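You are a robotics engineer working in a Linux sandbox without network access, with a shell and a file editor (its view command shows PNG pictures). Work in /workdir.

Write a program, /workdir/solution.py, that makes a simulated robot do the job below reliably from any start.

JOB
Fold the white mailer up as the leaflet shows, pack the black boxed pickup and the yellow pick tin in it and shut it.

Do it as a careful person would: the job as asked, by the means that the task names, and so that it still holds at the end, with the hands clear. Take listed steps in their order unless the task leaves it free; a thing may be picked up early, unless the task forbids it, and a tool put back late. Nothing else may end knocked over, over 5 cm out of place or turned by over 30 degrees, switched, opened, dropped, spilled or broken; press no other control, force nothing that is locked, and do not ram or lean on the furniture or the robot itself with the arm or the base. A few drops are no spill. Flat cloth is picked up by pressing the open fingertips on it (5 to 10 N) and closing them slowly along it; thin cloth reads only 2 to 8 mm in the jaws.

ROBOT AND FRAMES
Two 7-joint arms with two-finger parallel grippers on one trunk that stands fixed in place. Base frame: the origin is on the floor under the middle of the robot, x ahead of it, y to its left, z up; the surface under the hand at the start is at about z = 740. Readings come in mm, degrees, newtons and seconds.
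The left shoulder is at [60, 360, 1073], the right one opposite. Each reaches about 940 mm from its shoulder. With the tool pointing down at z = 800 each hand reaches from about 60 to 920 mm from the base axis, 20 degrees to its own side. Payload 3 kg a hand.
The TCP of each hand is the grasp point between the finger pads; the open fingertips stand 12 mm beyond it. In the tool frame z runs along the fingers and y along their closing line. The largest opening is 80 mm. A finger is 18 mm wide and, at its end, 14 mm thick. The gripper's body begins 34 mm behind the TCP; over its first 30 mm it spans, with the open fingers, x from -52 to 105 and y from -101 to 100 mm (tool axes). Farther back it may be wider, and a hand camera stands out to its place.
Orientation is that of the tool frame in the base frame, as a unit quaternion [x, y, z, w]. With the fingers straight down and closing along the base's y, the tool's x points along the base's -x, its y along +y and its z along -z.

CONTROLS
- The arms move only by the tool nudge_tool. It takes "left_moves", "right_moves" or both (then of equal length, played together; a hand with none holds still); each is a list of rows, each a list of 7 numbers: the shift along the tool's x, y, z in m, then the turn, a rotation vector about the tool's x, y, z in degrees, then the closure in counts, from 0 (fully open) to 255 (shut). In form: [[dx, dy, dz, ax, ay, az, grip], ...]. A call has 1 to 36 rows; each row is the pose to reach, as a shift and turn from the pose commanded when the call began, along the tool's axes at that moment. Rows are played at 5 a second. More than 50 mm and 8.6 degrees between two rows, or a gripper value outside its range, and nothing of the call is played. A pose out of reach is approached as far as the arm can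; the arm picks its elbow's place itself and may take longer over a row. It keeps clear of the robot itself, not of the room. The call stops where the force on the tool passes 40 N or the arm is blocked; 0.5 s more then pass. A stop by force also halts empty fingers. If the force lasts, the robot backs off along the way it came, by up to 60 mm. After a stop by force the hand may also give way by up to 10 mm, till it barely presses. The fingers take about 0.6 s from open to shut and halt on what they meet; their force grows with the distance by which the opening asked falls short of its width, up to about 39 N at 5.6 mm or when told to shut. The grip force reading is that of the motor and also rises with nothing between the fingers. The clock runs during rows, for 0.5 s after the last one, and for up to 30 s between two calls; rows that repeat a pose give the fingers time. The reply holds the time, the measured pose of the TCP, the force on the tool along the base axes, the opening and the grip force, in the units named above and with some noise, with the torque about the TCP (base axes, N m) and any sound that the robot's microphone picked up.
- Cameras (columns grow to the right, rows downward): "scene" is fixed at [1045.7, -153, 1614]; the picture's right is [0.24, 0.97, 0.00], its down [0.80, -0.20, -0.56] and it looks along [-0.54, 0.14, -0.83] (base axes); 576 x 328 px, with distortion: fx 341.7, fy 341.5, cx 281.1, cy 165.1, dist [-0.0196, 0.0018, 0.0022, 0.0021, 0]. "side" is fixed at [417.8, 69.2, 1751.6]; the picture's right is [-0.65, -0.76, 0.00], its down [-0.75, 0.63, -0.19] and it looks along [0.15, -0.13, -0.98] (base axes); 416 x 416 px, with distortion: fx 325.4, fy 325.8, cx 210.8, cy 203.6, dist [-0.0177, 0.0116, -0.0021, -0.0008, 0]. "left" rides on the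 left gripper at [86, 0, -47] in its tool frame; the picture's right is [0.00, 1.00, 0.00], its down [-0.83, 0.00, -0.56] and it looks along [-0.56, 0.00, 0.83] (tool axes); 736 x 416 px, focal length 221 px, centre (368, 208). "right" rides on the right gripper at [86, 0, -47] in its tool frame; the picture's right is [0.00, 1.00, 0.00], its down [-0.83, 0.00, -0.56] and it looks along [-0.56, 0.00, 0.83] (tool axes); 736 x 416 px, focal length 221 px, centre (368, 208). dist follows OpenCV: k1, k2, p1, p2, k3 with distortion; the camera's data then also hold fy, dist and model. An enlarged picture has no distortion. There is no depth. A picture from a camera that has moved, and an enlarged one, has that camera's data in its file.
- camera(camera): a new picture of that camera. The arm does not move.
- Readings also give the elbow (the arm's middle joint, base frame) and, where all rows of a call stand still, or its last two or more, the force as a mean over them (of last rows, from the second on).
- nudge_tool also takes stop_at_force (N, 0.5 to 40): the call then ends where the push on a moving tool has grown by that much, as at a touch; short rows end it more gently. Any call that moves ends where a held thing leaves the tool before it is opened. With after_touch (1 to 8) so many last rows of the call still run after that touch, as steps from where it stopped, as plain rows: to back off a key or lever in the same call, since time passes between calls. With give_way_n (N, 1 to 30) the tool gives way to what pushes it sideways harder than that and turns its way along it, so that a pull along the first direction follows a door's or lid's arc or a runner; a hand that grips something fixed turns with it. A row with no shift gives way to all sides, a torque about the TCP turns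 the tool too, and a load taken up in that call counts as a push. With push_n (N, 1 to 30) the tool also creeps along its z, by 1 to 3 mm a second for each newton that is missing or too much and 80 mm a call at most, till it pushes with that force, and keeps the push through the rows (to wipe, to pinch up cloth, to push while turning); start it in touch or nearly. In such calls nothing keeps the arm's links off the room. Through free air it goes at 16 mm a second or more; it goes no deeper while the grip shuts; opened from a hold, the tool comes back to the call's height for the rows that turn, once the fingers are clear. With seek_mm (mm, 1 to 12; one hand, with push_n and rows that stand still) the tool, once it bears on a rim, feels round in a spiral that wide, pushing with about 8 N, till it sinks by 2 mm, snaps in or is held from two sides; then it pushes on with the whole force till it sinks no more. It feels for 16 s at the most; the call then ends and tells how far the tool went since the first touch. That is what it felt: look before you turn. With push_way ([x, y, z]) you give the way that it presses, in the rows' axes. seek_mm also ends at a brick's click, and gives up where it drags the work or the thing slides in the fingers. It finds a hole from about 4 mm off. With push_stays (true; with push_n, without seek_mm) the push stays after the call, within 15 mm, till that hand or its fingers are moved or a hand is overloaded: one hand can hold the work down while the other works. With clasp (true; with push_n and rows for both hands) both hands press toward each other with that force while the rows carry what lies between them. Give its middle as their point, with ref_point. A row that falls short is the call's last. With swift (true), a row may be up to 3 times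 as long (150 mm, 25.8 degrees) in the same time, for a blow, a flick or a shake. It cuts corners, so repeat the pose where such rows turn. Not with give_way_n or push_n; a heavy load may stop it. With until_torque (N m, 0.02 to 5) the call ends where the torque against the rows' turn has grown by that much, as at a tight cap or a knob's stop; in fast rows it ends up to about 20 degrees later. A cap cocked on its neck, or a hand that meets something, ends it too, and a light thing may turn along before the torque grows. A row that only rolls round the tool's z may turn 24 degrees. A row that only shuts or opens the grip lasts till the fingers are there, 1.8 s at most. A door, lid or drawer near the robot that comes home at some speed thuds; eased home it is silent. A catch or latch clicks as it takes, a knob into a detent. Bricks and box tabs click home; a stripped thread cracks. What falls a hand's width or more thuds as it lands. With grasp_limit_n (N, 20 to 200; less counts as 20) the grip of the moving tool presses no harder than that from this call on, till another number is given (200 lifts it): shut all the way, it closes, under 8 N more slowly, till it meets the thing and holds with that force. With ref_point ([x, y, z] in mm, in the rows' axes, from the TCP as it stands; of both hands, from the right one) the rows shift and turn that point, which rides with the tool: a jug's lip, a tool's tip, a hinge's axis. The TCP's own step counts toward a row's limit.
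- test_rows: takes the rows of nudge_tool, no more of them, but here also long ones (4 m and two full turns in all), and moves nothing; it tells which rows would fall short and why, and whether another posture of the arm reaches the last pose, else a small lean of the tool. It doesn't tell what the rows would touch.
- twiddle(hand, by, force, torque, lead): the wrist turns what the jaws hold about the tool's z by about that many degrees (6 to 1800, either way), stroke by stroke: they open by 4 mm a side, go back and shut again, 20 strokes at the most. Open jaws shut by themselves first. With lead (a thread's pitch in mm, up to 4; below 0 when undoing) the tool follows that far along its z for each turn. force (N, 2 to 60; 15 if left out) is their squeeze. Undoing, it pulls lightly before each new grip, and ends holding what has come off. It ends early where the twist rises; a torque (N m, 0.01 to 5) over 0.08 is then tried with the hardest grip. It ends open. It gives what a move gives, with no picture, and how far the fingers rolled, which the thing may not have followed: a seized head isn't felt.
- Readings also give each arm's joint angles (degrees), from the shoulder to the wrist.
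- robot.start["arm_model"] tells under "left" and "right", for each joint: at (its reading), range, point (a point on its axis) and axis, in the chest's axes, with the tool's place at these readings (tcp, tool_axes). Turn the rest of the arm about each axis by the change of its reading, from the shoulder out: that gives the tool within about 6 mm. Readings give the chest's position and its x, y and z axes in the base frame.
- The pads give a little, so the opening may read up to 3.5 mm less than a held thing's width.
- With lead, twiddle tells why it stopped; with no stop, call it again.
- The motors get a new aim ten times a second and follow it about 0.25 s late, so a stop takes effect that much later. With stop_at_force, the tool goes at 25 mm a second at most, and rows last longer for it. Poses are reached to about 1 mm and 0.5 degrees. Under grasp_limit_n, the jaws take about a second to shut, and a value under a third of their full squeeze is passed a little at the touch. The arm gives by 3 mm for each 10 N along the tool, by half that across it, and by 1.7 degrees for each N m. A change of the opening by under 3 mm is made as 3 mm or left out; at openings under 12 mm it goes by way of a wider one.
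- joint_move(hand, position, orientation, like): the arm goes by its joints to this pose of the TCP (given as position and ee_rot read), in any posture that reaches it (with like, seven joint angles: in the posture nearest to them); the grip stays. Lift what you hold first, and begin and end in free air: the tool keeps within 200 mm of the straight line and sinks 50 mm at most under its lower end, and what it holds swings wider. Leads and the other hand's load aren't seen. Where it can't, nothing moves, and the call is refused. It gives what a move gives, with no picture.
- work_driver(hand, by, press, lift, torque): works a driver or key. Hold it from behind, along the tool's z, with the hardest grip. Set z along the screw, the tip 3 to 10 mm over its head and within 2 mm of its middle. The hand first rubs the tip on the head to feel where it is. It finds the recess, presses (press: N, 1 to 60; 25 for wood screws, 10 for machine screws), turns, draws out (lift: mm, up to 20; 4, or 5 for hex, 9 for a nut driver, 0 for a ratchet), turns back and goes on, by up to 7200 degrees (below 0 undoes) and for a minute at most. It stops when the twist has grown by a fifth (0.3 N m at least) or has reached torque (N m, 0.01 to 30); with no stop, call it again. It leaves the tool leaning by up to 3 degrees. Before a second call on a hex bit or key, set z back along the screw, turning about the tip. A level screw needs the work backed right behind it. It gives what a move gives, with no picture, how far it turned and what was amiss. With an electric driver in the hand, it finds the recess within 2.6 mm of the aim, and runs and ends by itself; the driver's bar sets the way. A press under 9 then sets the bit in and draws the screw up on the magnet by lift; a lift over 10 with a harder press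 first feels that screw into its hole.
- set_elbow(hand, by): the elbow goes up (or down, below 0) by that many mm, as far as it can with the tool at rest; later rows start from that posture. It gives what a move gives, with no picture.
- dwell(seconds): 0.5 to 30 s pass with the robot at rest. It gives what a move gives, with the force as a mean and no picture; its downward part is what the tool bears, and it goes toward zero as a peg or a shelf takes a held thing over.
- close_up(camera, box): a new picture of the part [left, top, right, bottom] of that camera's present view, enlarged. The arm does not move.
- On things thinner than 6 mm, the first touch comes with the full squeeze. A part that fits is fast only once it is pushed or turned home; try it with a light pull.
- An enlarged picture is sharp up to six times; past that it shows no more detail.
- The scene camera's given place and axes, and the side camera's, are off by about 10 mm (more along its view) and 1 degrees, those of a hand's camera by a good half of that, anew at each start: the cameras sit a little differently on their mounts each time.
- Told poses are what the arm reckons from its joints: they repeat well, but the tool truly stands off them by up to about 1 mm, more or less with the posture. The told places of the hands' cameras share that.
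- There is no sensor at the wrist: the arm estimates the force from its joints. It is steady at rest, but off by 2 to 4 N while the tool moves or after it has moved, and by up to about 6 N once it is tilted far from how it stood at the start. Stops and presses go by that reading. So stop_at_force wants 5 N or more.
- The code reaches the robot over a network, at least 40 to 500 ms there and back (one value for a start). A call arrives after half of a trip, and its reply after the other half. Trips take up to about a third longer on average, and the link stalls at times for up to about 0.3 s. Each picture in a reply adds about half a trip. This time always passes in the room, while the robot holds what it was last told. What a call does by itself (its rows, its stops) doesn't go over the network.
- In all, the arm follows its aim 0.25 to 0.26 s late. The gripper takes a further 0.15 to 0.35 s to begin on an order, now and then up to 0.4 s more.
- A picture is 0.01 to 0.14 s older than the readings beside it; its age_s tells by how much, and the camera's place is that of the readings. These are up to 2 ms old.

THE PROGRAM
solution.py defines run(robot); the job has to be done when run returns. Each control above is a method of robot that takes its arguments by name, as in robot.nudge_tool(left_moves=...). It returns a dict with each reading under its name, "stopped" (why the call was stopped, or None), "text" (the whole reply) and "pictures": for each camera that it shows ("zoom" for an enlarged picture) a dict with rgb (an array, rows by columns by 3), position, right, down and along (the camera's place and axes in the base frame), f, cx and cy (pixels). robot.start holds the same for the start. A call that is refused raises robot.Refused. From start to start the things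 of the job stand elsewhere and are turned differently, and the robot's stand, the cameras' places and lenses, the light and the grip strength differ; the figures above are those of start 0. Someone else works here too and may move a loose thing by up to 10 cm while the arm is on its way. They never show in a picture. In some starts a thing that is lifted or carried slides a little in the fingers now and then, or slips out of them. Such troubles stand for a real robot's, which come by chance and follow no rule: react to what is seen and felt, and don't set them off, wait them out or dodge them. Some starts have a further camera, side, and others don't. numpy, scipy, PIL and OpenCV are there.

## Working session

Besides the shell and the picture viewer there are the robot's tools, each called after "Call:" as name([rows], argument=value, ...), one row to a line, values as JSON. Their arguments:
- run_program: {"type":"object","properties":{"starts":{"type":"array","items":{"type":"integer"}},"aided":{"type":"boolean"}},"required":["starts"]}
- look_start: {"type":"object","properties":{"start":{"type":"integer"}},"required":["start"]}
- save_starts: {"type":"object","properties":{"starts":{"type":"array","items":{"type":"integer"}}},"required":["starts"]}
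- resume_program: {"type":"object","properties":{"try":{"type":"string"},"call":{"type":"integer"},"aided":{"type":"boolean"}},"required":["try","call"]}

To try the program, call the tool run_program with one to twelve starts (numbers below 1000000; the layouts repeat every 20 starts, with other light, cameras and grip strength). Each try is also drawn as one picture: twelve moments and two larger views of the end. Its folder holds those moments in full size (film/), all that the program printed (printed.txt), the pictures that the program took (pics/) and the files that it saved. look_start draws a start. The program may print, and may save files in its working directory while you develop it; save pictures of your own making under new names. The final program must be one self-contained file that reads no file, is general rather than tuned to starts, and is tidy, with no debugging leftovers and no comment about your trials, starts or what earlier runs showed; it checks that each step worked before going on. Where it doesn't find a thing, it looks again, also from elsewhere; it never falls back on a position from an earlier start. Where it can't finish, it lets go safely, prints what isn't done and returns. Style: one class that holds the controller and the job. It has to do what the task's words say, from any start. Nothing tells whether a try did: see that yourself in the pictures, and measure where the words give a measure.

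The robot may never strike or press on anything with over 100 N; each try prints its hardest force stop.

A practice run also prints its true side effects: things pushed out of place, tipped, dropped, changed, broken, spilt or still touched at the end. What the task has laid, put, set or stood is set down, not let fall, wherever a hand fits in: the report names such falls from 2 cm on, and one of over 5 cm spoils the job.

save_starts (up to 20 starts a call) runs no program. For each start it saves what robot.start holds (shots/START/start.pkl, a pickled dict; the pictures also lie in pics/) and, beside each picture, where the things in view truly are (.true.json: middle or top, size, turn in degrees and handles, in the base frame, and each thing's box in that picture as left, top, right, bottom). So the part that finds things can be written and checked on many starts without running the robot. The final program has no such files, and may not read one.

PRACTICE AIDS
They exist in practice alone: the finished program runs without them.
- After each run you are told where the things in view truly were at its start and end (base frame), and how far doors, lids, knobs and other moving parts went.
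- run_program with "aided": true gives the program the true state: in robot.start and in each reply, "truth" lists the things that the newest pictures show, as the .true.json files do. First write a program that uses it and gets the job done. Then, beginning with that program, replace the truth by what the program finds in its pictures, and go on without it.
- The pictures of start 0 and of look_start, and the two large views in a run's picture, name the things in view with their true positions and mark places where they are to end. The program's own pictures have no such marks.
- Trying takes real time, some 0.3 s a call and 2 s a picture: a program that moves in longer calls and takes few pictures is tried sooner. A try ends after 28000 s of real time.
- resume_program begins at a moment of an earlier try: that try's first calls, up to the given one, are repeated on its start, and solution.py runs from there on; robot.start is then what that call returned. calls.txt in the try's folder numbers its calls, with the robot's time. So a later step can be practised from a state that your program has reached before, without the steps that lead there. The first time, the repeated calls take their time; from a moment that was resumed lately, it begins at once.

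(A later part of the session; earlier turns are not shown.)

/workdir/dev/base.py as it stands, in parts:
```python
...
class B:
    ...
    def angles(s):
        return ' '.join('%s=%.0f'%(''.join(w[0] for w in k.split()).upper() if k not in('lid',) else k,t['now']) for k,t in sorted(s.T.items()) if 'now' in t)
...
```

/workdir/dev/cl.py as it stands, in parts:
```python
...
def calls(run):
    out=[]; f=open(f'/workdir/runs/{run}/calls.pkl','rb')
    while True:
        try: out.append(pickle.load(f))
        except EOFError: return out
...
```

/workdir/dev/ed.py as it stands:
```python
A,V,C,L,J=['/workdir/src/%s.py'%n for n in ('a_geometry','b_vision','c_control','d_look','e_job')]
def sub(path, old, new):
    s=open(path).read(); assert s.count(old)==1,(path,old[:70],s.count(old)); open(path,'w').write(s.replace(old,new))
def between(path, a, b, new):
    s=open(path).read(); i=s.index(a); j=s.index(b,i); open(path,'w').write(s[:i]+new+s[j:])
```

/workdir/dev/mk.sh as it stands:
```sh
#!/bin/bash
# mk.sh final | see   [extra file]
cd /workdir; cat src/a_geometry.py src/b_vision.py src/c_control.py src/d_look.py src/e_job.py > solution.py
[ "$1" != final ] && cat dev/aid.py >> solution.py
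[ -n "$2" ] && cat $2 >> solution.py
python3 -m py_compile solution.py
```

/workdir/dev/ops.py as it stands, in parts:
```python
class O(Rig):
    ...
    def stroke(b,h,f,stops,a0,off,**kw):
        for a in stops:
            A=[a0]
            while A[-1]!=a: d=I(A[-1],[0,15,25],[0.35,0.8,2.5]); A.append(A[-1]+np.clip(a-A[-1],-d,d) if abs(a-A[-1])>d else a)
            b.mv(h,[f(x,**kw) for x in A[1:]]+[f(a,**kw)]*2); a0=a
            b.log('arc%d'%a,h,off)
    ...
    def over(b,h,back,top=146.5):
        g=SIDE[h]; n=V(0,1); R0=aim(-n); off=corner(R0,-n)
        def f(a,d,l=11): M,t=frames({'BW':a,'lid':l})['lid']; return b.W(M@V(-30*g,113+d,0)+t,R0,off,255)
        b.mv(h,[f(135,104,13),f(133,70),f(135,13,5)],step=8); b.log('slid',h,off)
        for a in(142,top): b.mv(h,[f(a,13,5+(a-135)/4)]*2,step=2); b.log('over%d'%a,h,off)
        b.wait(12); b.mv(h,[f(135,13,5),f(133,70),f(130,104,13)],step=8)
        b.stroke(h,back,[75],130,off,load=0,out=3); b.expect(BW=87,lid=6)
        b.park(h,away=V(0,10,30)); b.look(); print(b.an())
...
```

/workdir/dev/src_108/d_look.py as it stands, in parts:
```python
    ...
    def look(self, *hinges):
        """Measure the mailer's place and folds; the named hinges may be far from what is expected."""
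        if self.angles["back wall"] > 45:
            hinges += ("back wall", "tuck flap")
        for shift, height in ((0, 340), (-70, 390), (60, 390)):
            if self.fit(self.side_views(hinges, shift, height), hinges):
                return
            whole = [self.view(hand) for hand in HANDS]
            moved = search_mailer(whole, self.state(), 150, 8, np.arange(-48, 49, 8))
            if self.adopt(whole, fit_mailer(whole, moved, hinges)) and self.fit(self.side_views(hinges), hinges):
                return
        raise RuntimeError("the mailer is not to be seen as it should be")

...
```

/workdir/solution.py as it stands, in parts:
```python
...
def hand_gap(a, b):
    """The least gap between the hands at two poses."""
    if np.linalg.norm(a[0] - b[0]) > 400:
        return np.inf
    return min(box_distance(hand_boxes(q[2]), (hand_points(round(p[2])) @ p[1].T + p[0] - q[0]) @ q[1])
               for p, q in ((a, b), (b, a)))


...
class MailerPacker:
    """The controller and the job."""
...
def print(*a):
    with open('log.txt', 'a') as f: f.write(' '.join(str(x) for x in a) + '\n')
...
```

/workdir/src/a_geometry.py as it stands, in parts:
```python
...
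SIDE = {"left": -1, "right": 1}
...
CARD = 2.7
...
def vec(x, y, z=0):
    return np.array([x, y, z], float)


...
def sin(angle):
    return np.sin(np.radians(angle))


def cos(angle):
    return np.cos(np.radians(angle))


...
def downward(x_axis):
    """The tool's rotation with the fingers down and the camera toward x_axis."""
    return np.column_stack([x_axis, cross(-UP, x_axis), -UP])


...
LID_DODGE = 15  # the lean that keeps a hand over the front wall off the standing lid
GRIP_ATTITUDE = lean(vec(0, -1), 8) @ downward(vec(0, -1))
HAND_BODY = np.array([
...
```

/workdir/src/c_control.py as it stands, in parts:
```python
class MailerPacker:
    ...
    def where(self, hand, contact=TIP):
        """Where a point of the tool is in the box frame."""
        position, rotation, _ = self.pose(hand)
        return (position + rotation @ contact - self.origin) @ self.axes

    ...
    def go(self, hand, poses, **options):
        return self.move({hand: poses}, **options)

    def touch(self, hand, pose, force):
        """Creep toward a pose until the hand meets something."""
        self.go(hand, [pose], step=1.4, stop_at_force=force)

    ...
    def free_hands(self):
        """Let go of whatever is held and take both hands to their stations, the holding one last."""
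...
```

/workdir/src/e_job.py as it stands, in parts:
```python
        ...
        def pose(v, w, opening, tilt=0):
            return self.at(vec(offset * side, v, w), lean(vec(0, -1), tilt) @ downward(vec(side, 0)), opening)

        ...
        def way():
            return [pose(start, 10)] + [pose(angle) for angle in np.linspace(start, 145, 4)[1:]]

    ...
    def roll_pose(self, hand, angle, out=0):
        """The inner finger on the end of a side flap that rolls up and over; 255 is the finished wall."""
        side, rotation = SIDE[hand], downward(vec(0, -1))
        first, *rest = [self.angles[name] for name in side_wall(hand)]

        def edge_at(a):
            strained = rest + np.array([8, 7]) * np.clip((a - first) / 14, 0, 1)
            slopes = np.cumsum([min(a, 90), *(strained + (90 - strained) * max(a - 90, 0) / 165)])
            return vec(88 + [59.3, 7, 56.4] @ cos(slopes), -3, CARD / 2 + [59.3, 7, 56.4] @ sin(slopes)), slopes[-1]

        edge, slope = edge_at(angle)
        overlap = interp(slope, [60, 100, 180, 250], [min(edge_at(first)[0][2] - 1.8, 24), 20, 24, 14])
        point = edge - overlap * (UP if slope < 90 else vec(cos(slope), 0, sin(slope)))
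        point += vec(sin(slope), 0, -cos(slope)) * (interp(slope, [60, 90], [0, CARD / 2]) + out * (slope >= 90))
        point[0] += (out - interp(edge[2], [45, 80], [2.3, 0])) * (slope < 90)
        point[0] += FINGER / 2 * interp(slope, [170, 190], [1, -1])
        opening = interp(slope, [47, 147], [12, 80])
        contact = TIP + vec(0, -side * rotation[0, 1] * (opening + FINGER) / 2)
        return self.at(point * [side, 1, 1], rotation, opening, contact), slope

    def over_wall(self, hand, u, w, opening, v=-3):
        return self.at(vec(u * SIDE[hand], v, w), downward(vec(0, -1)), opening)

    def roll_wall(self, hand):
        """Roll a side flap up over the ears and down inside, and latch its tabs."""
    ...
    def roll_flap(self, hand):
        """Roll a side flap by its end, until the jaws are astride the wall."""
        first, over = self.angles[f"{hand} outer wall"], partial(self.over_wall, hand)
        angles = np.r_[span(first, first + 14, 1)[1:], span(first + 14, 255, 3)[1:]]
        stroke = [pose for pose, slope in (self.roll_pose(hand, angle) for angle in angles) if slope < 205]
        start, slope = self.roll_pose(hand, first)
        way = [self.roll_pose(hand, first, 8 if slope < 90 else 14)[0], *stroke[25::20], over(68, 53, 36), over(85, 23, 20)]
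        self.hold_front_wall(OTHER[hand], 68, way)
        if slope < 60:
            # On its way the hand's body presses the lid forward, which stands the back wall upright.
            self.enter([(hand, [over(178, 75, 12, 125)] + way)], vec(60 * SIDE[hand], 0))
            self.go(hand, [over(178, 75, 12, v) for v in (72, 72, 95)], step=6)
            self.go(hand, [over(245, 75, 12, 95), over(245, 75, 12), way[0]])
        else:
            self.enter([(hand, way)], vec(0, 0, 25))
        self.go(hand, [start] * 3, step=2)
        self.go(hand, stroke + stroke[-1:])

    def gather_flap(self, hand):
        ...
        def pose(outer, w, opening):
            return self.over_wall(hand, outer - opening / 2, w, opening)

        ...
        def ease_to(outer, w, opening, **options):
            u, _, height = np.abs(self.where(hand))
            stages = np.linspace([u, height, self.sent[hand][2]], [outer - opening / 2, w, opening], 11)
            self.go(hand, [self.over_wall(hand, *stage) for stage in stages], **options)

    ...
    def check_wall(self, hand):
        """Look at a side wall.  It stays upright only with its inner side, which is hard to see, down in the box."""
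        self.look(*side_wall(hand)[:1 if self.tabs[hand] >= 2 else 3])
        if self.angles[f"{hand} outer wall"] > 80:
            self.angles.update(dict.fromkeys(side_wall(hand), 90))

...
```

```bash
cd /workdir && diff dev/src_108/e_job.py src/e_job.py; diff dev/src_108/c_control.py src/c_control.py; cat dev/res.py; cat dev/cl.py
```

```text
18,19c18,19
<         def pose(v, w, opening):
<             return self.at(vec(offset * side, v, w), downward(vec(side, 0)), opening)
---
>         def pose(v, w, opening, tilt=0):
>             return self.at(vec(offset * side, v, w), lean(vec(0, -1), tilt) @ downward(vec(side, 0)), opening)
21c21
<         self.enter([(hand, [pose(lean_out, 75, 36), pose(lean_out, 36, 36)])], partner=partner)
---
>         self.enter([(hand, [pose(lean_out, 75, 36, LID_DODGE), pose(lean_out, 36, 36)])], partner=partner)
346c346,347
<             (self.gather_flap if sum(rest) > 95 else self.roll_flap)(hand)
---
>             (self.gather_flap if sum(rest) > 105 else self.roll_flap)(hand)
>             self.fold_in(hand)
355c356
<         stroke = [pose for pose, slope in (self.roll_pose(hand, angle) for angle in angles) if slope < 229]
---
>         stroke = [pose for pose, slope in (self.roll_pose(hand, angle) for angle in angles) if slope < 205]
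357c358
<         way = [self.roll_pose(hand, first, 8 if slope < 90 else 14)[0], *stroke[25::20], over(85, 23, 20)]
---
>         way = [self.roll_pose(hand, first, 8 if slope < 90 else 14)[0], *stroke[25::20], over(68, 53, 36), over(85, 23, 20)]
368,370d368
<         middle = abs(self.where(hand)[0])
<         self.go(hand, [over(interp(opening, [40, 80], [85, middle]), w, opening)
<                        for opening, w in [(70, 32), (56, 27), (44, 24), (32, 23)]])
373c371
<         """Stand a side flap that has sprung back up with the outer finger, and fold it in with the inner one."""
---
>         """Stand a side flap that has sprung back up again with the outer finger."""
379c377
<         way = [pose(outer, low + 50, 80), pose(outer, low, 80), pose(90, 46, 80), pose(90, 55, 80)]
---
>         way = [pose(outer, low + 50, 80), pose(outer, low, 80), pose(107, 46, 72), pose(97, 58, 62)]
382,383c380,391
<         self.go(hand, way[1:] + [pose(90, 55, opening) for opening in range(76, 42, -4)], step=4)
<         self.go(hand, [pose(90, 55 - 32 * share, 44 - 12 * share) for share in span(0, 1, 0.1)], stop_at_force=15)
---
>         self.go(hand, way[1:], step=4)
> 
>     def fold_in(self, hand):
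>         """Stand a side flap against the ears with the outer finger, and fold its end down with the inner one."""
>         def ease_to(outer, w, opening, **options):
>             u, _, height = np.abs(self.where(hand))
>             stages = np.linspace([u, height, self.sent[hand][2]], [outer - opening / 2, w, opening], 11)
>             self.go(hand, [self.over_wall(hand, *stage) for stage in stages], **options)
> 
>         ease_to(97, 53, 36)
>         self.touch(hand, self.over_wall(hand, 83 - 18, 53, 36), 8)
>         ease_to(abs(self.where(hand)[0]) + 18 + 8, 23, 32, stop_at_force=15)
325c325,326
<                 self.rise(hand, 45, 10)
---
>                 self.go(hand, [(position + 42 * UP, lean(-self.axes[:, 1], LID_DODGE) @ rotation, 30)] * 3,
>                         step=10, tolerant=True)
"python3 dev/res.py run call < body : builds solution.py that restores the state at that call and runs body(b)"
import sys,pickle,base64,subprocess,textwrap
sys.path.insert(0,'/workdir/dev'); from cl import calls
c=[c for c in calls(sys.argv[1]) if c['n']==int(sys.argv[2])][0]
open('/tmp/extra.py','w').write(f'''
import base64
def run(robot):
    for h in HANDS:
        if h not in robot.start.setdefault('pictures', {{}}): robot.start['pictures'][h] = robot.camera(camera=h)['pictures'][h]
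    if 'left_position' not in robot.start: robot.start.update({{k: v for k, v in robot.dwell(seconds=0.5).items() if k != 'pictures'}})
    b = Dev(robot); b.__dict__.update(pickle.loads(base64.b64decode({base64.b64encode(pickle.dumps(c['state']))!r}))); b.calls = {c['n']}
    try:
{textwrap.indent(sys.stdin.read(),' '*8)}
    except RuntimeError as e: print('ERROR', e)
    print('END %.0f' % b.reading['time'])
''')
subprocess.run(['sh','/workdir/dev/mk.sh','see','/tmp/extra.py'])
"python3 dev/cl.py run first last hand [hinge prefixes]: per call readings in the box frame"
import sys,pickle,numpy as np
from scipy.spatial.transform import Rotation
np.set_printoptions(precision=1,suppress=True,linewidth=200)
def calls(run):
    out=[]; f=open(f'/workdir/runs/{run}/calls.pkl','rb')
    while True:
        try: out.append(pickle.load(f))
        except EOFError: return out
def short(k): return k if k=='lid' else ''.join(w[0] for w in k.split()).upper()
if __name__=='__main__':
    run,a,b,hand=sys.argv[1],int(sys.argv[2]),int(sys.argv[3]),sys.argv[4]; names=sys.argv[5:]
    for c in calls(run):
        if not a<=c['n']<=b: continue
        r=c['reply']; s=c['state']
        if hand+'_position' not in r: continue
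        Z=Rotation.from_euler('z',s['yaw'],degrees=True).as_matrix(); R=Rotation.from_quat(r[hand+'_ee_rot']).as_matrix()
        p=(np.array(r[hand+'_position'])+R[:,2]*11.6-s['origin'])@Z; F=np.array(r.get(hand+'_force',[0,0,0]))@Z
        T={short(t['name'].replace('white mailer ','')):t for t in r.get('truth') or []}
        print(c['n'],c['control'][:5],''.join(k[0] for k in c['kw'] if 'moves' in k),'p',p,'F',F,'w%.1f g%.1f'%(r[hand+'_width'],r[hand+'_grip_force']),*['%s=%.1f'%(k,T[k]['now']) for k in names if k in T and 'now' in T[k]],'STOP'*bool(r.get('stopped')),*[l for l in r['text'].splitlines() if 'heard' in l])
```

```bash
cd /workdir && ls; ls -d */111* 2>/dev/null; ls runs 2>/dev/null | tail -5; cat dev/stress.py; cat dev/aid.py
```

```text
__pycache__
dev
pics
runs
shots
solution.py
src
start0
summ.py
runs/111_start105
108_start111
108_start118
109_start105
110_start105
111_start105


# ---- stress hooks, by layout (aided only)
LAY = {(512, 15): 0, (405, 94): 1, (485, -51): 2, (376, -20): 3, (379, 7): 4, (566, 23): 5, (446, -60): 6, (429, -197): 7, (393, -78): 8, (553, 79): 9,
       (365, -65): 10, (396, -25): 11, (326, -136): 12, (387, -48): 13, (383, -221): 14, (457, 7): 15, (385, -114): 16, (438, 10): 17, (327, -69): 18, (363, -113): 19}
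DROP = {1: (PICKUP, -135), 2: (TIN, 122), 3: (PICKUP, -88), 5: (TIN, 45), 6: (PICKUP, -30), 8: (TIN, 88), 11: (PICKUP, -112)}
class Stress(Dev):
    dropped = False; item = None
    def survey(s):
        c = s.T['white mailer']['centre']; s.lay = LAY[min(LAY, key=lambda k: np.hypot(k[0] - c[0], k[1] - c[1]))]; super().survey()
        if s.lay == 9: s.near += 48
        if s.lay in (18, 4): s.far = 592
        if s.lay == 19: s.far = 600
        if s.lay == 0:
            for n in (PICKUP, TIN): s.set_aside(n)
    def ease(s, hand, poses):
        if s.lay == 7 and s.angles['back wall'] > 45: return -100
        return super().ease(hand, poses)
    def pack(s, name, place): s.item = name; super().pack(name, place)
    def go(s, hand, poses, **k):
        if DROP.get(s.lay, (0,))[0] == s.item and hand in s.carrying and len(poses) == 2 and k.get('step') == 25 and not s.dropped:
            s.dropped = True; p, r, _ = poses[0]; u = ((p - s.origin) @ s.axes)[0]; p = p + s.axes[:, 0] * (DROP[s.lay][1] - u)
            super().go(hand, [(p, r, 0)], step=25); super().go(hand, [(p, r, 66)] * 4, tolerant=True); print('  DROPPED', s.item, 'at', DROP[s.lay][1], 'call', s.calls)
        return super().go(hand, poses, **k)
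def run(robot):
    b = Stress(robot); b.run(); print('END %.0f s cpu %.0f' % (b.reading['time'], time.process_time()))


# ======================= practice layer (not part of the final program)
import pickle, time, builtins
np.set_printoptions(precision=1, suppress=True, linewidth=170)
DRY = False
def print(*a):
    with open('log.txt', 'a') as f: f.write(' '.join(str(x) for x in a) + '\n')
def short(k): return k if k == 'lid' else ''.join(w[0] for w in k.split()).upper()
def brief(A, ref): return ' '.join('%s=%.0f' % (short(k), v) for k, v in A.items() if abs(v - ref.get(k, 0)) > 2.5)
TRUE = {'black boxed pickup': PICKUP, 'yellow pick tin': TIN}
class Dev(MailerPacker):
    op = ''
    def __init__(s, robot):
        s.T = {}; s.A = dict.fromkeys(HINGES, 0.); s.piv = {}; s.fresh = set(); s.n = 0; s.shown = {}; s.calls = 0; s.hinges = ()
        super().__init__(robot); s.take(robot.start)
    def take(s, r):
        for t in r.get('truth') or []:
            k = t['name'].replace('white mailer ', ''); s.T[k] = t; s.fresh.add(k)
            if 'now' in t and k in s.A: s.A[k] = t['now']; s.piv[k] = t['pivot']
    def call(s, control, **kw):
        r = super().call(control, **kw); s.take(r); s.calls += 1
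        if not DRY:
            with open('calls.pkl', 'ab') as f: pickle.dump(dict(n=s.calls, op=s.op, control=control, kw=kw, reply={k: v for k, v in r.items() if k != 'pictures'}, state={k: v for k, v in s.__dict__.items() if k in KEEP}), f)
        if r.get('stopped') and 'as much as' not in r['stopped'] and 'left the tool' not in r['stopped']: print('  STOP', s.calls, r['stopped'][11:80].replace('the force on the tool passed its limit at', ''))
        for l in r['text'].splitlines():
            if 'heard' in l: print('  ' + l[:60])
            if 'out of reach' in l: print('  SHORT', s.calls, l[:260])
        return r
    def side_views(s, *a, **k):
        v = super().side_views(*a, **k)
        if not DRY and s.T: s.call('camera', camera='scene')
        return v
    def lookout(s, *a):
        super().lookout(*a); s.piv = {}; s.fresh = set()
    def truth(s):
        t = s.T['white mailer']; c = vec(*t['centre'][:2], TABLE); yaw = t['yaw']; T = panel_frames(s.A); A = [vec(0, 0)]; B = [c]
        for k, p in s.piv.items():
            par, d, e, _ = PANELS[k]
            if 'wing' not in k and (par == 'base' or par in s.piv): A.append(T[par][0] @ (d * e + vec(0, -83.5 * ('front ear' in k) + 83.5 * ('back ear' in k), CARD / 2)) + T[par][1]); B.append(p)
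        if len(A) > 5 and t['tilt'] < 2:
            A = np.array(A) @ [1, 1j, 0]; B = np.array(B) @ [1, 1j, 0]; z = np.vdot(A - A.mean(), B - B.mean()); z /= abs(z); o = B.mean() - z * A.mean()
            c = vec(o.real, o.imag, TABLE); yaw = np.degrees(np.angle(z))
        return c, yaw
    def save(s, kind, views, **more):
        s.n += 1; keep = ('hand', 'position', 'axes', 'f', 'centre', 'tool')
        V = [{**{k: v[k] for k in keep}, 'png': cv2.imencode('.png', v['rgb'])[1]} for v in views]
        pickle.dump(dict(kind=kind, views=V, state={k: getattr(s, k) for k in KEEP}, true=s.T and (*s.truth(), dict(s.A)), T=s.T, fresh=s.fresh, time=s.reading['time'], **more), open('look%03d.pkl' % s.n, 'wb'))
    def survey(s):
        if not DRY: return super().survey()
        s.overview(275); s.origin, s.yaw = s.truth(); s.side_views(); x = card_points(s.angles, s.origin, s.axes)[:, 0]; import os; s.near, s.far = x.min() + 8, x.max() + float(os.environ.get('FAR', 5)); s.locate_items([], list(ITEM_SIZE))
    def fit(s, views, hinges):
        if DRY: s.angles = {k: np.float64(v) for k, v in s.angles.items()}; s.yaw = np.float64(s.yaw); return True
        s.save('fit', views, hinges=hinges); s.saved = True; return super().fit(views, hinges)
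    saved = False
    def adopt(s, views, state, *least):
        if not s.saved: s.save('adopt', views, result=state)
        s.saved = False; ok = super().adopt(views, state, *least); note = ' q%.2f' % outline_support(views, state) + ('' if ok else ' BAD')
        if s.T:
            c, yaw = s.truth(); e = state[:2] - c[:2]
            if np.abs(e).max() > 2.2 or abs(state[2] - yaw) > 1.2: note += ' ERR %s %.1f' % (e, state[2] - yaw)
            note += ''.join(' %s:%.0f!' % (short(k), s.A[k]) for k in s.A if k in s.fresh and abs(s.A[k] - s.angles[k]) > 4)
        print('  >%d %.0f,%.0f,%.0f' % (s.n, *s.origin[:2], s.yaw), brief(s.angles, s.shown) + note); s.shown = {k: v if abs(v - s.shown.get(k, 0)) > 2.5 else s.shown.get(k, 0) for k, v in s.angles.items()}
        return ok
    def true_item(s, k): t = s.T[k]; return vec(*t['centre'][:2], TABLE), t['yaw']
    def locate_items(s, views, names):
        if DRY: s.items.update({name: s.true_item(k) for k, name in TRUE.items() if name in names}); return
        s.save('items', views, names=names); super().locate_items(views, names); out = []
        for k, name in TRUE.items():
            if name not in names: continue
            if name not in s.items: out.append(name + ' MISSING')
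            elif k in s.T: out.append('%s err %s %.0f' % (name, (s.items[name][0] - s.true_item(k)[0])[:2], ((s.items[name][1] - s.T[k]['yaw'] + 90) % 180 - 90) * (name == PICKUP)))
            else: out.append('%s %s' % (name, s.items[name][0][:2]))
        print('  items%d' % s.n, *out)
    def shows_inside(s, view, name):
        if DRY: return True
        s.save('inside', [view]); r = super().shows_inside(view, name); print('  inside%d' % s.n, name, r); return r
    def measure_table(s, views):
        was = s.near, s.far; s.save('table', views); super().measure_table(views); t = s.T.get('mailer leaflet')
        print('  table %.0f..%.0f (card %.0f..%.0f)' % (s.near, s.far, *was), t and [(vec(*t['centre'][:2]) + turn(UP, t['yaw']) @ vec(k * 210, -96))[:2] for k in (-1, 1)])
    def route(s, hand, joints, opening, away, reversible=False):
        r = super().route(hand, joints, opening, away, reversible)
        if r[0] > 6 and not reversible: print('  ROUTE', hand, '%.0f' % r[0], s.where(hand))
        return r
    def check_rows(s, rows, pressing):
        super().check_rows(rows, pressing)
        if DRY:
            q = {h: s.joints(h) for h in HANDS}; worst = np.array([200., 200, 200, 200])
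            for i in range(len(next(iter(rows.values())))):
                for h in rows: q[h] = track(h, q[h], *rows[h][i][:2])
                if i % 3 == 0: worst = np.minimum(worst, [forearm_gap(*[arm_shape(h, q[h]) for h in HANDS]), min(joint_slack(q[h]) for h in rows), min(s.leaflet_gap(*rows[h][i][:2]) for h in rows), min(box_distance(hand_boxes(rows[h][i][2]), (s.item_points() - rows[h][i][0]) @ rows[h][i][1]) for h in rows) + 99 * (s.op in ('pack', 'set_aside'))])
            if (worst < [25, 3, -12, 3]).any(): print('  TIGHT', s.op, h, 'fore %.0f joint %.0f leaflet %.0f item %.0f' % tuple(worst))
    def latch_wall(s, hand):
        go = s.go; out = []
        def told(h, poses, **k):
            r = go(h, poses, **k); out.append('w%.0f/F%.0f/z%.0f' % (s.reading[h + '_width'], s.lift_force(h), s.where(h)[2]) + ('/%.0f' % s.A[side_wall(hand)[1]] if s.T else '') + '*' * s.clicks)
            if DRY: s.clicks = 2; s.reading[h + "_position"] = s.reading[h + "_position"] + 8 * UP
            return r
        s.go = told
        try: super().latch_wall(hand)
        finally:
            del s.go
            if not DRY: print('    latch', *out[1:11])
KEEP = ('berth', 'origin', 'yaw', 'angles', 'mount', 'near', 'far', 'items', 'tabs', 'packed', 'support')
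_make_view = make_view
def make_view(picture, *a): return {} if DRY else {**_make_view(picture, *a), 'rgb': picture['rgb']}
def logged(name):
    def f(s, *a):
        s.op = name; print('#%d' % s.calls, name, *[x for x in a if isinstance(x, str)], *([a[0][-1][0][:2]] if name in ('slide', 'drag') else [])); return getattr(MailerPacker, name)(s, *a)
    setattr(Dev, name, f)
for name in 'set_aside draw_back drag slide curl crease_front_wall fold_back_wall fold_front_wall fold_ear roll_wall pack fold_wing shut'.split(): logged(name)
def run(robot):
    b = Dev(robot); b.run(); print('END %.0f s cpu %.0f' % (b.reading['time'], time.process_time()))
```

```bash
cd /workdir && export PYTHONPATH=dev:$PYTHONPATH && cp -r src dev/src_111 && python3 - <<'E'
from ed import *
sub(L,'''        if self.angles["back wall"] > 45:
            hinges +=''','''        if self.angles["front wall"] > 10:
            hinges +=''')
sub(J,"return vec(88 + [59.3, 7, 56.4] @ cos(slopes), -3, CARD / 2 + [59.3, 7, 56.4] @ sin(slopes)), slopes[-1]",
      "return vec(88 + widths @ cos(slopes), ROLL_LINE, CARD / 2 + widths @ sin(slopes)), slopes[-1]")
sub(J,"side, rotation = SIDE[hand], downward(vec(0, -1))\n        first, *rest","side, rotation, widths = SIDE[hand], downward(vec(0, -1)), vec(59.3, 7, 56.4)\n        first, *rest")
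sub(A,"GRIP_ATTITUDE =","ROLL_LINE = -12  # the v at which a hand that rolls a side wall passes in front of the lid's wings\nGRIP_ATTITUDE =")
sub(J,'''        way = [self.roll_pose(hand, first, 8 if slope < 90 else 14)[0], *stroke[25::20], over(68, 53, 36), over(85, 23, 20)]
''','''        way = [self.roll_pose(hand, first, 8 if slope < 90 else 14)[0], *stroke[25::20], over(85, 23, 20)]
''')
sub(J,"over(245, 75, 12), way[0]])","over(245, 75, 12, ROLL_LINE), way[0]])")
sub(J,"return self.over_wall(hand, outer - opening / 2, w, opening)","return self.over_wall(hand, outer - opening / 2, w, opening, ROLL_LINE)")
between(J,"        def ease_to(outer","    def latch_wall",'''        def ease_to(outer, w, opening, v, **options):
            u, start, height = self.where(hand)
            stages = np.linspace([abs(u), height, self.sent[hand][2], start], [outer - opening / 2, w, opening, v], 11)
            self.go(hand, [self.over_wall(hand, *stage) for stage in stages], **options)

        ease_to(97, 53, 36, ROLL_LINE)
        self.touch(hand, self.over_wall(hand, 83 - 18, 53, 36, ROLL_LINE), 8)
        ease_to(abs(self.where(hand)[0]) + 18 + 8, 23, 32, -3, stop_at_force=15)

''')
E
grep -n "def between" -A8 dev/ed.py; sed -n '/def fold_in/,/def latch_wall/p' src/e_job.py
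python3 dev/res.py 108_start105 429 <<'E'
b.look(); b.origin = b.origin + vec(0, -3.5); b.roll_wall('right'); b.free_hands(); b.check_wall('right')
E
```

```text
4:def between(path, a, b, new):
5-    s=open(path).read(); i=s.index(a); j=s.index(b,i); open(path,'w').write(s[:i]+new+s[j:])
    def fold_in(self, hand):
        """Stand a side flap against the ears with the outer finger, and fold its end down with the inner one."""
        def ease_to(outer, w, opening, v, **options):
            u, start, height = self.where(hand)
            stages = np.linspace([abs(u), height, self.sent[hand][2], start], [outer - opening / 2, w, opening, v], 11)
            self.go(hand, [self.over_wall(hand, *stage) for stage in stages], **options)

        ease_to(97, 53, 36, ROLL_LINE)
        self.touch(hand, self.over_wall(hand, 83 - 18, 53, 36, ROLL_LINE), 8)
        ease_to(abs(self.where(hand)[0]) + 18 + 8, 23, 32, -3, stop_at_force=15)

    def latch_wall(self, hand):
```

Call:
resume_program(try="108_start105", call=428, aided=true)

```text
start 105: the program ran to its end; ended at 1221 s after 19 calls; force stops 0; side effects: mailer front is still touched; mailer right roll is still touched; mailer right inner is still touched; mailer flap is still touched; picture: runs/112_start105/film.png
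truly, at the start (base frame, mm): white mailer middle [566.0, 23.0, 741.0], turned -38.0 degrees; black boxed pickup middle [580.0, 334.0, 749.0], turned 82.0 degrees; white mailer inside top [568.0, 26.0, 743.0], turned -38.0 degrees; yellow pick tin middle [566.0, -330.0, 748.0], turned -74.0 degrees; white mailer left back ear middle [530.0, 155.0, 741.0], turned to 0.0 degrees (shut 90.0, open 0.0); white mailer left lid wing middle [590.0, 214.0, 741.0], turned to 0.0 degrees (shut 90.0, open 0.0); white mailer left inner wall middle [421.0, 136.0, 741.0], turned to 0.0 degrees (shut 90.0, open 0.0); white mailer left wall top middle [447.0, 116.0, 741.0], turned to 0.0 degrees (shut 90.0, open 0.0); white mailer left outer wall middle [472.0, 96.0, 741.0], turned to -0.0 degrees (shut 90.0, open 0.0); white mailer right front ear middle [601.0, -109.0, 741.0], turned to -0.0 degrees (shut 90.0, open 0.0); white mailer back wall middle [617.0, 89.0, 741.0], turned to -0.0 degrees (shut 90.0, open 0.0); white mailer lid middle [667.0, 154.0, 741.0], turned to -0.0 degrees (shut 90.0, open 0.0); white mailer right inner wall middle [710.0, -90.0, 741.0], turned to 0.0 degrees (shut 90.0, open 0.0); white mailer tuck flap middle [715.0, 215.0, 741.0], turned to -0.0 degrees (shut 90.0, open 0.0); white mailer right wall top middle [685.0, -70.0, 741.0], turned to 0.0 degrees (shut 90.0, open 0.0); white mailer left front ear middle [429.0, 25.0, 741.0], turned to -0.0 degrees (shut 90.0, open 0.0)
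truly, at the end (base frame, mm): white mailer middle [465.0, -37.0, 741.0], turned -88.0 degrees; black boxed pickup middle [580.0, 334.0, 749.0], turned 82.0 degrees; white mailer inside top [469.0, -37.0, 743.0], turned -88.0 degrees; yellow pick tin middle [566.0, -330.0, 748.0], turned -74.0 degrees; white mailer right inner wall middle [468.0, -111.0, 796.0], turned to 112.9 degrees (shut 90.0, open 0.0); white mailer right wall top middle [470.0, -138.0, 803.0], turned to 8.6 degrees (shut 90.0, open 0.0); white mailer left front ear middle [432.0, 47.0, 770.0], turned to 89.5 degrees (shut 90.0, open 0.0); white mailer right outer wall middle [469.0, -132.0, 771.0], turned to 77.9 degrees (shut 90.0, open 0.0); white mailer right front ear middle [439.0, -124.0, 770.0], turned to 88.8 degrees (shut 90.0, open 0.0); white mailer right back ear middle [500.0, -121.0, 770.0], turned to 88.4 degrees (shut 90.0, open 0.0); white mailer left inner wall middle [462.0, 44.0, 772.0], turned to 91.3 degrees (shut 90.0, open 0.0); white mailer left wall top middle [462.0, 48.0, 801.0], turned to 88.0 degrees (shut 90.0, open 0.0); white mailer left outer wall middle [462.0, 51.0, 771.0], turned to 89.5 degrees (shut 90.0, open 0.0); white mailer front wall middle [412.0, -39.0, 771.0], turned to 90.2 degrees (shut 90.0, open 0.0); white mailer right lid wing middle [522.0, -134.0, 853.0], turned to 0.0 degrees (shut 90.0, open 0.0); white mailer left back ear middle [493.0, 49.0, 770.0], turned to 89.5 degrees (shut 90.0, open 0.0)
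truly, parts that move: white mailer left back ear turns from 90 (shut) to 0 (open) degrees: 0 at the start, 0 to 89.5 on the way, 89.5 at the end; white mailer left lid wing turns from 90 (shut) to 0 (open) degrees: 0 at the start, 0 to 0.3 on the way, 0.3 at the end; white mailer left inner wall turns from 90 (shut) to 0 (open) degrees: 0 at the start, 0 to 91.3 on the way, 91.3 at the end; white mailer left wall top turns from 90 (shut) to 0 (open) degrees: 0 at the start, 0 to 88 on the way, 88 at the end; white mailer left outer wall turns from 90 (shut) to 0 (open) degrees: -0 at the start, -0 to 89.5 on the way, 89.5 at the end; white mailer right front ear turns from 90 (shut) to 0 (open) degrees: -0 at the start, -0 to 89.2 on the way, 88.8 at the end; white mailer back wall turns from 90 (shut) to 0 (open) degrees: -0 at the start, -0 to 88 on the way, 88 at the end; white mailer lid turns from 90 (shut) to 0 (open) degrees: -0 at the start, -0 to 7.8 on the way, 7.8 at the end
```

```bash
cd /workdir && export PYTHONPATH=dev:$PYTHONPATH && cat runs/112_start105/log.txt; python3 dev/cl.py 112_start105 438 470 right ROW RWT RIW BW lid
```

```text
  >1 467,-37,-87 FW=90 BW=87 lid=9 TF=21 LFE=89 LBE=80 LOW=89 LWT=90 LIW=89 RFE=91 RBE=85 RIW=12 q0.91 ERR [27.8 -1.8] 3.1 LBE:89!
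#432 roll_wall right
ERROR the hands would meet
END 1221
438 joint  p [306.8 136.2 108. ] F [1.1 0.7 0.7] w29.9 g0.1 BW=88.0 lid=7.8 
439 nudge r p [179.2 125.2  75.2] F [ 2.1  0.4 -0.2] w11.9 g0.1 RIW=12.5 BW=88.0 lid=7.8 
440 nudge r p [178.3  94.4  74.8] F [ 1.4 -1.5  1.3] w11.9 g0.1 RWT=-1.4 RIW=12.5 BW=88.0 
441 nudge r p [234.6 -11.7   1.6] F [2.  0.2 1.7] w11.9 g0.0 ROW=0.4 RWT=-1.4 RIW=12.5 BW=88.0 lid=7.8 
442 nudge r p [227.3 -11.6   2.5] F [4.7 1.6 1. ] w11.4 g0.1 ROW=0.1 RWT=-1.2 RIW=13.2 BW=88.0 lid=7.8 
443 nudge r p [133.7 -11.7 101.9] F [2.7 1.  1.1] w50.2 g0.0 ROW=53.1 RWT=14.0 RIW=56.2 
444 nudge r p [ 89.3 -12.3  52. ] F [1.6 1.3 3. ] w79.6 g0.1 ROW=85.1 RWT=11.5 RIW=107.3 
445 nudge r p [ 89.1 -12.4  52. ] F [1.7 1.3 3. ] w79.6 g0.0 ROW=85.1 RWT=11.3 RIW=107.3 
446 nudge r p [ 79.5 -11.2  54.9] F [ 3.7 -2.1  6.4] w38.4 g6.7 ROW=77.9 RWT=8.6 RIW=112.9 
```

View /workdir/runs/112_start105/film.png

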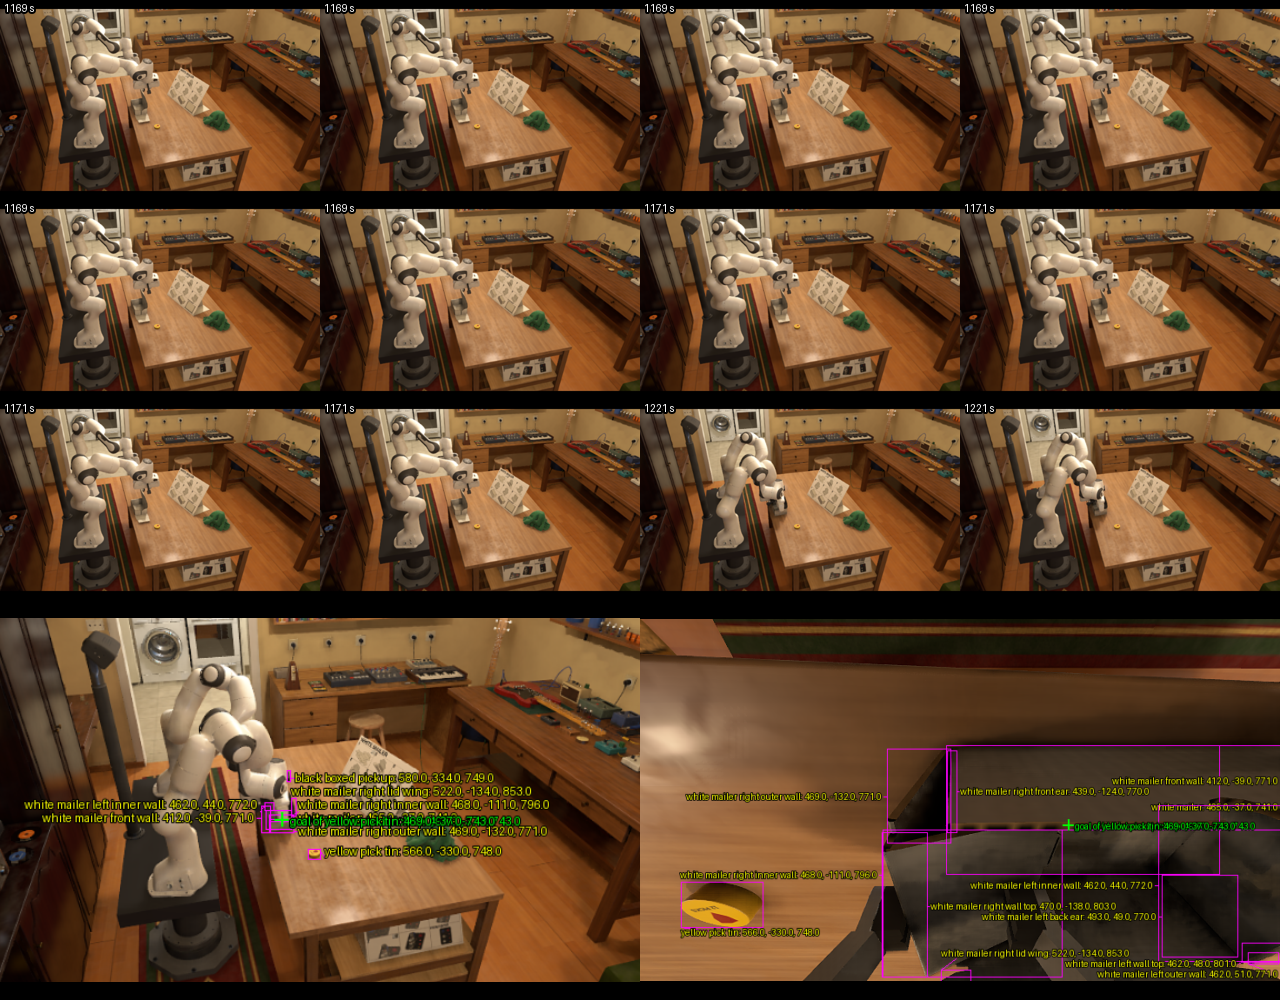

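```bash
cd /workdir && export PYTHONPATH=dev:$PYTHONPATH && python3 - <<'E'
from ed import *
between(J,"        ease_to(97, 53, 36, ROLL_LINE)","    def latch_wall",'''        ease_to(98, 55, 28, ROLL_LINE)
        self.touch(hand, self.over_wall(hand, 84 - 14, 55, 28, ROLL_LINE), 8)
        outer = abs(self.where(hand)[0]) + 14
        ease_to(outer + 3, 38, 28, -7, stop_at_force=15)
        ease_to(outer + 8, 23, 30, -3, stop_at_force=15)

''')
sub(J,"pose(107, 46, 72), pose(97, 58, 62)]","pose(107, 46, 72), pose(98, 58, 56)]")
E
python3 dev/res.py 108_start105 429 <<'E'
b.look(); b.origin = b.origin + vec(0, -3.5); b.roll_wall('right'); b.free_hands(); b.check_wall('right')
E
```

```text
(no output)
```

Call:
resume_program(try="108_start105", call=428, aided=true)

```text
start 105: the program ran to its end; ended at 1225 s after 19 calls; force stops 0; side effects: mailer front is still touched; mailer right roll is still touched; mailer right inner is still touched; mailer flap is still touched; picture: runs/113_start105/film.png
truly, at the start (base frame, mm): white mailer middle [566.0, 23.0, 741.0], turned -38.0 degrees; black boxed pickup middle [580.0, 334.0, 749.0], turned 82.0 degrees; white mailer inside top [568.0, 26.0, 743.0], turned -38.0 degrees; yellow pick tin middle [566.0, -330.0, 748.0], turned -74.0 degrees; white mailer left back ear middle [530.0, 155.0, 741.0], turned to 0.0 degrees (shut 90.0, open 0.0); white mailer left lid wing middle [590.0, 214.0, 741.0], turned to 0.0 degrees (shut 90.0, open 0.0); white mailer left inner wall middle [421.0, 136.0, 741.0], turned to 0.0 degrees (shut 90.0, open 0.0); white mailer left wall top middle [447.0, 116.0, 741.0], turned to 0.0 degrees (shut 90.0, open 0.0); white mailer left outer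 wall middle [472.0, 96.0, 741.0], turned to -0.0 degrees (shut 90.0, open 0.0); white mailer right front ear middle [601.0, -109.0, 741.0], turned to -0.0 degrees (shut 90.0, open 0.0); white mailer back wall middle [617.0, 89.0, 741.0], turned to -0.0 degrees (shut 90.0, open 0.0); white mailer lid middle [667.0, 154.0, 741.0], turned to -0.0 degrees (shut 90.0, open 0.0); white mailer right inner wall middle [710.0, -90.0, 741.0], turned to 0.0 degrees (shut 90.0, open 0.0); white mailer tuck flap middle [715.0, 215.0, 741.0], turned to -0.0 degrees (shut 90.0, open 0.0); white mailer right wall top middle [685.0, -70.0, 741.0], turned to 0.0 degrees (shut 90.0, open 0.0); white mailer left front ear middle [429.0, 25.0, 741.0], turned to -0.0 degrees (shut 90.0, open 0.0)
truly, at the end (base frame, mm): white mailer middle [466.0, -37.0, 741.0], turned -88.0 degrees; black boxed pickup middle [580.0, 334.0, 749.0], turned 82.0 degrees; white mailer inside top [470.0, -37.0, 743.0], turned -88.0 degrees; yellow pick tin middle [566.0, -330.0, 748.0], turned -74.0 degrees; white mailer right wall top middle [470.0, -139.0, 803.0], turned to 6.9 degrees (shut 90.0, open 0.0); white mailer right inner wall middle [469.0, -112.0, 797.0], turned to 114.0 degrees (shut 90.0, open 0.0); white mailer left front ear middle [432.0, 46.0, 770.0], turned to 89.5 degrees (shut 90.0, open 0.0); white mailer right outer wall middle [470.0, -132.0, 770.0], turned to 77.3 degrees (shut 90.0, open 0.0); white mailer right front ear middle [439.0, -124.0, 770.0], turned to 88.9 degrees (shut 90.0, open 0.0); white mailer right back ear middle [500.0, -122.0, 770.0], turned to 88.5 degrees (shut 90.0, open 0.0); white mailer left inner wall middle [462.0, 44.0, 772.0], turned to 91.3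 degrees (shut 90.0, open 0.0); white mailer left wall top middle [462.0, 48.0, 801.0], turned to 88.0 degrees (shut 90.0, open 0.0); white mailer left outer wall middle [462.0, 51.0, 771.0], turned to 89.5 degrees (shut 90.0, open 0.0); white mailer front wall middle [412.0, -40.0, 771.0], turned to 90.2 degrees (shut 90.0, open 0.0); white mailer right lid wing middle [521.0, -134.0, 853.0], turned to 0.0 degrees (shut 90.0, open 0.0); white mailer left back ear middle [493.0, 49.0, 770.0], turned to 89.5 degrees (shut 90.0, open 0.0)
truly, parts that move: white mailer left back ear turns from 90 (shut) to 0 (open) degrees: 0 at the start, 0 to 89.5 on the way, 89.5 at the end; white mailer left lid wing turns from 90 (shut) to 0 (open) degrees: 0 at the start, 0 to 0.3 on the way, 0.3 at the end; white mailer left inner wall turns from 90 (shut) to 0 (open) degrees: 0 at the start, 0 to 91.3 on the way, 91.3 at the end; white mailer left wall top turns from 90 (shut) to 0 (open) degrees: 0 at the start, 0 to 88 on the way, 88 at the end; white mailer left outer wall turns from 90 (shut) to 0 (open) degrees: -0 at the start, -0 to 89.5 on the way, 89.5 at the end; white mailer right front ear turns from 90 (shut) to 0 (open) degrees: -0 at the start, -0 to 88.9 on the way, 88.9 at the end; white mailer back wall turns from 90 (shut) to 0 (open) degrees: -0 at the start, -0 to 88 on the way, 88 at the end; white mailer lid turns from 90 (shut) to 0 (open) degrees: -0 at the start, -0 to 7.9 on the way, 7.9 at the end
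```

```bash
cd /workdir && export PYTHONPATH=dev:$PYTHONPATH && cat runs/113_start105/log.txt; python3 dev/cl.py 113_start105 444 460 right ROW RWT RIW
```

```text
  >1 467,-37,-87 FW=90 BW=87 lid=9 TF=21 LFE=89 LBE=80 LOW=89 LWT=90 LIW=89 RFE=91 RBE=85 RIW=12 q0.91 ERR [27.8 -1.8] 3.1 LBE:89!
#432 roll_wall right
ERROR the hands would meet
END 1224
444 nudge r p [ 89.2 -11.8  51.7] F [1.9 1.5 3.4] w79.6 g0.1 ROW=81.6 RWT=10.7 RIW=109.5 
445 nudge r p [ 89.2 -12.   51.6] F [2.  1.1 3.3] w79.4 g0.0 ROW=81.2 RWT=10.7 RIW=109.7 
446 nudge r p [ 83.8 -11.6  57.3] F [ 2.5 -0.5  7.2] w31.8 g8.8 ROW=77.3 RWT=6.9 RIW=114.0 
```

```bash
cd /workdir && export PYTHONPATH=dev:$PYTHONPATH && python3 dev/cl.py 113_start105 446 446 left; cat dev/ds.py; python3 - <<'E'
import sys; sys.path.insert(0,'.')
from solution import *
from cl import calls
c=[c for c in calls('113_start105') if c['n']==446][0]; r=c['reply']; s=c['state']
b=MailerPacker.__new__(MailerPacker); b.__dict__.update(s); b.reading=r
L=b.pose('left')
for v in (-3,-8,-12):
  for w in (23,38,45,55):
    print(v,w,[round(hand_gap(L,b.over_wall('right',u,w,28,v)),1) for u in (85,80,76,73,70,66)])
E
```

```text
446 nudge r p [-66.9 -54.6  35.9] F [0.2 2.6 9.8] w2.9 g25.7 
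"from ds import *; b=dry_at(run, call): the planner on the fake robot, in the state of a try at that call"
import sys,os,re
sys.path.insert(0,'/workdir/dev'); from cl import calls
src=open('/workdir/dev/dry.py').read().split('for n in map')[0]; exec(src); G['print']=print
globals().update({k:v for k,v in G.items() if k[0]!='_' and k not in ('calls','print')})
def dry_at(run,n):
    cs=[c for c in calls(run) if c['n']<=n]; r=[c['reply'] for c in cs if 'left_joint angles' in c['reply']][-1]
    f=Fake(int(re.findall(r'start(\d+)',run)[0])%20)
    for h in H: f.q[h]=np.array(r[h+'_joint angles']); f.w[h]=r[h+'_width']; f.cmd[h]=fk(h,f.q[h])[:2]
    f.start.update(f.read()); b=G['Dev'](f); b.__dict__.update(cs[-1]['state']); return b
```

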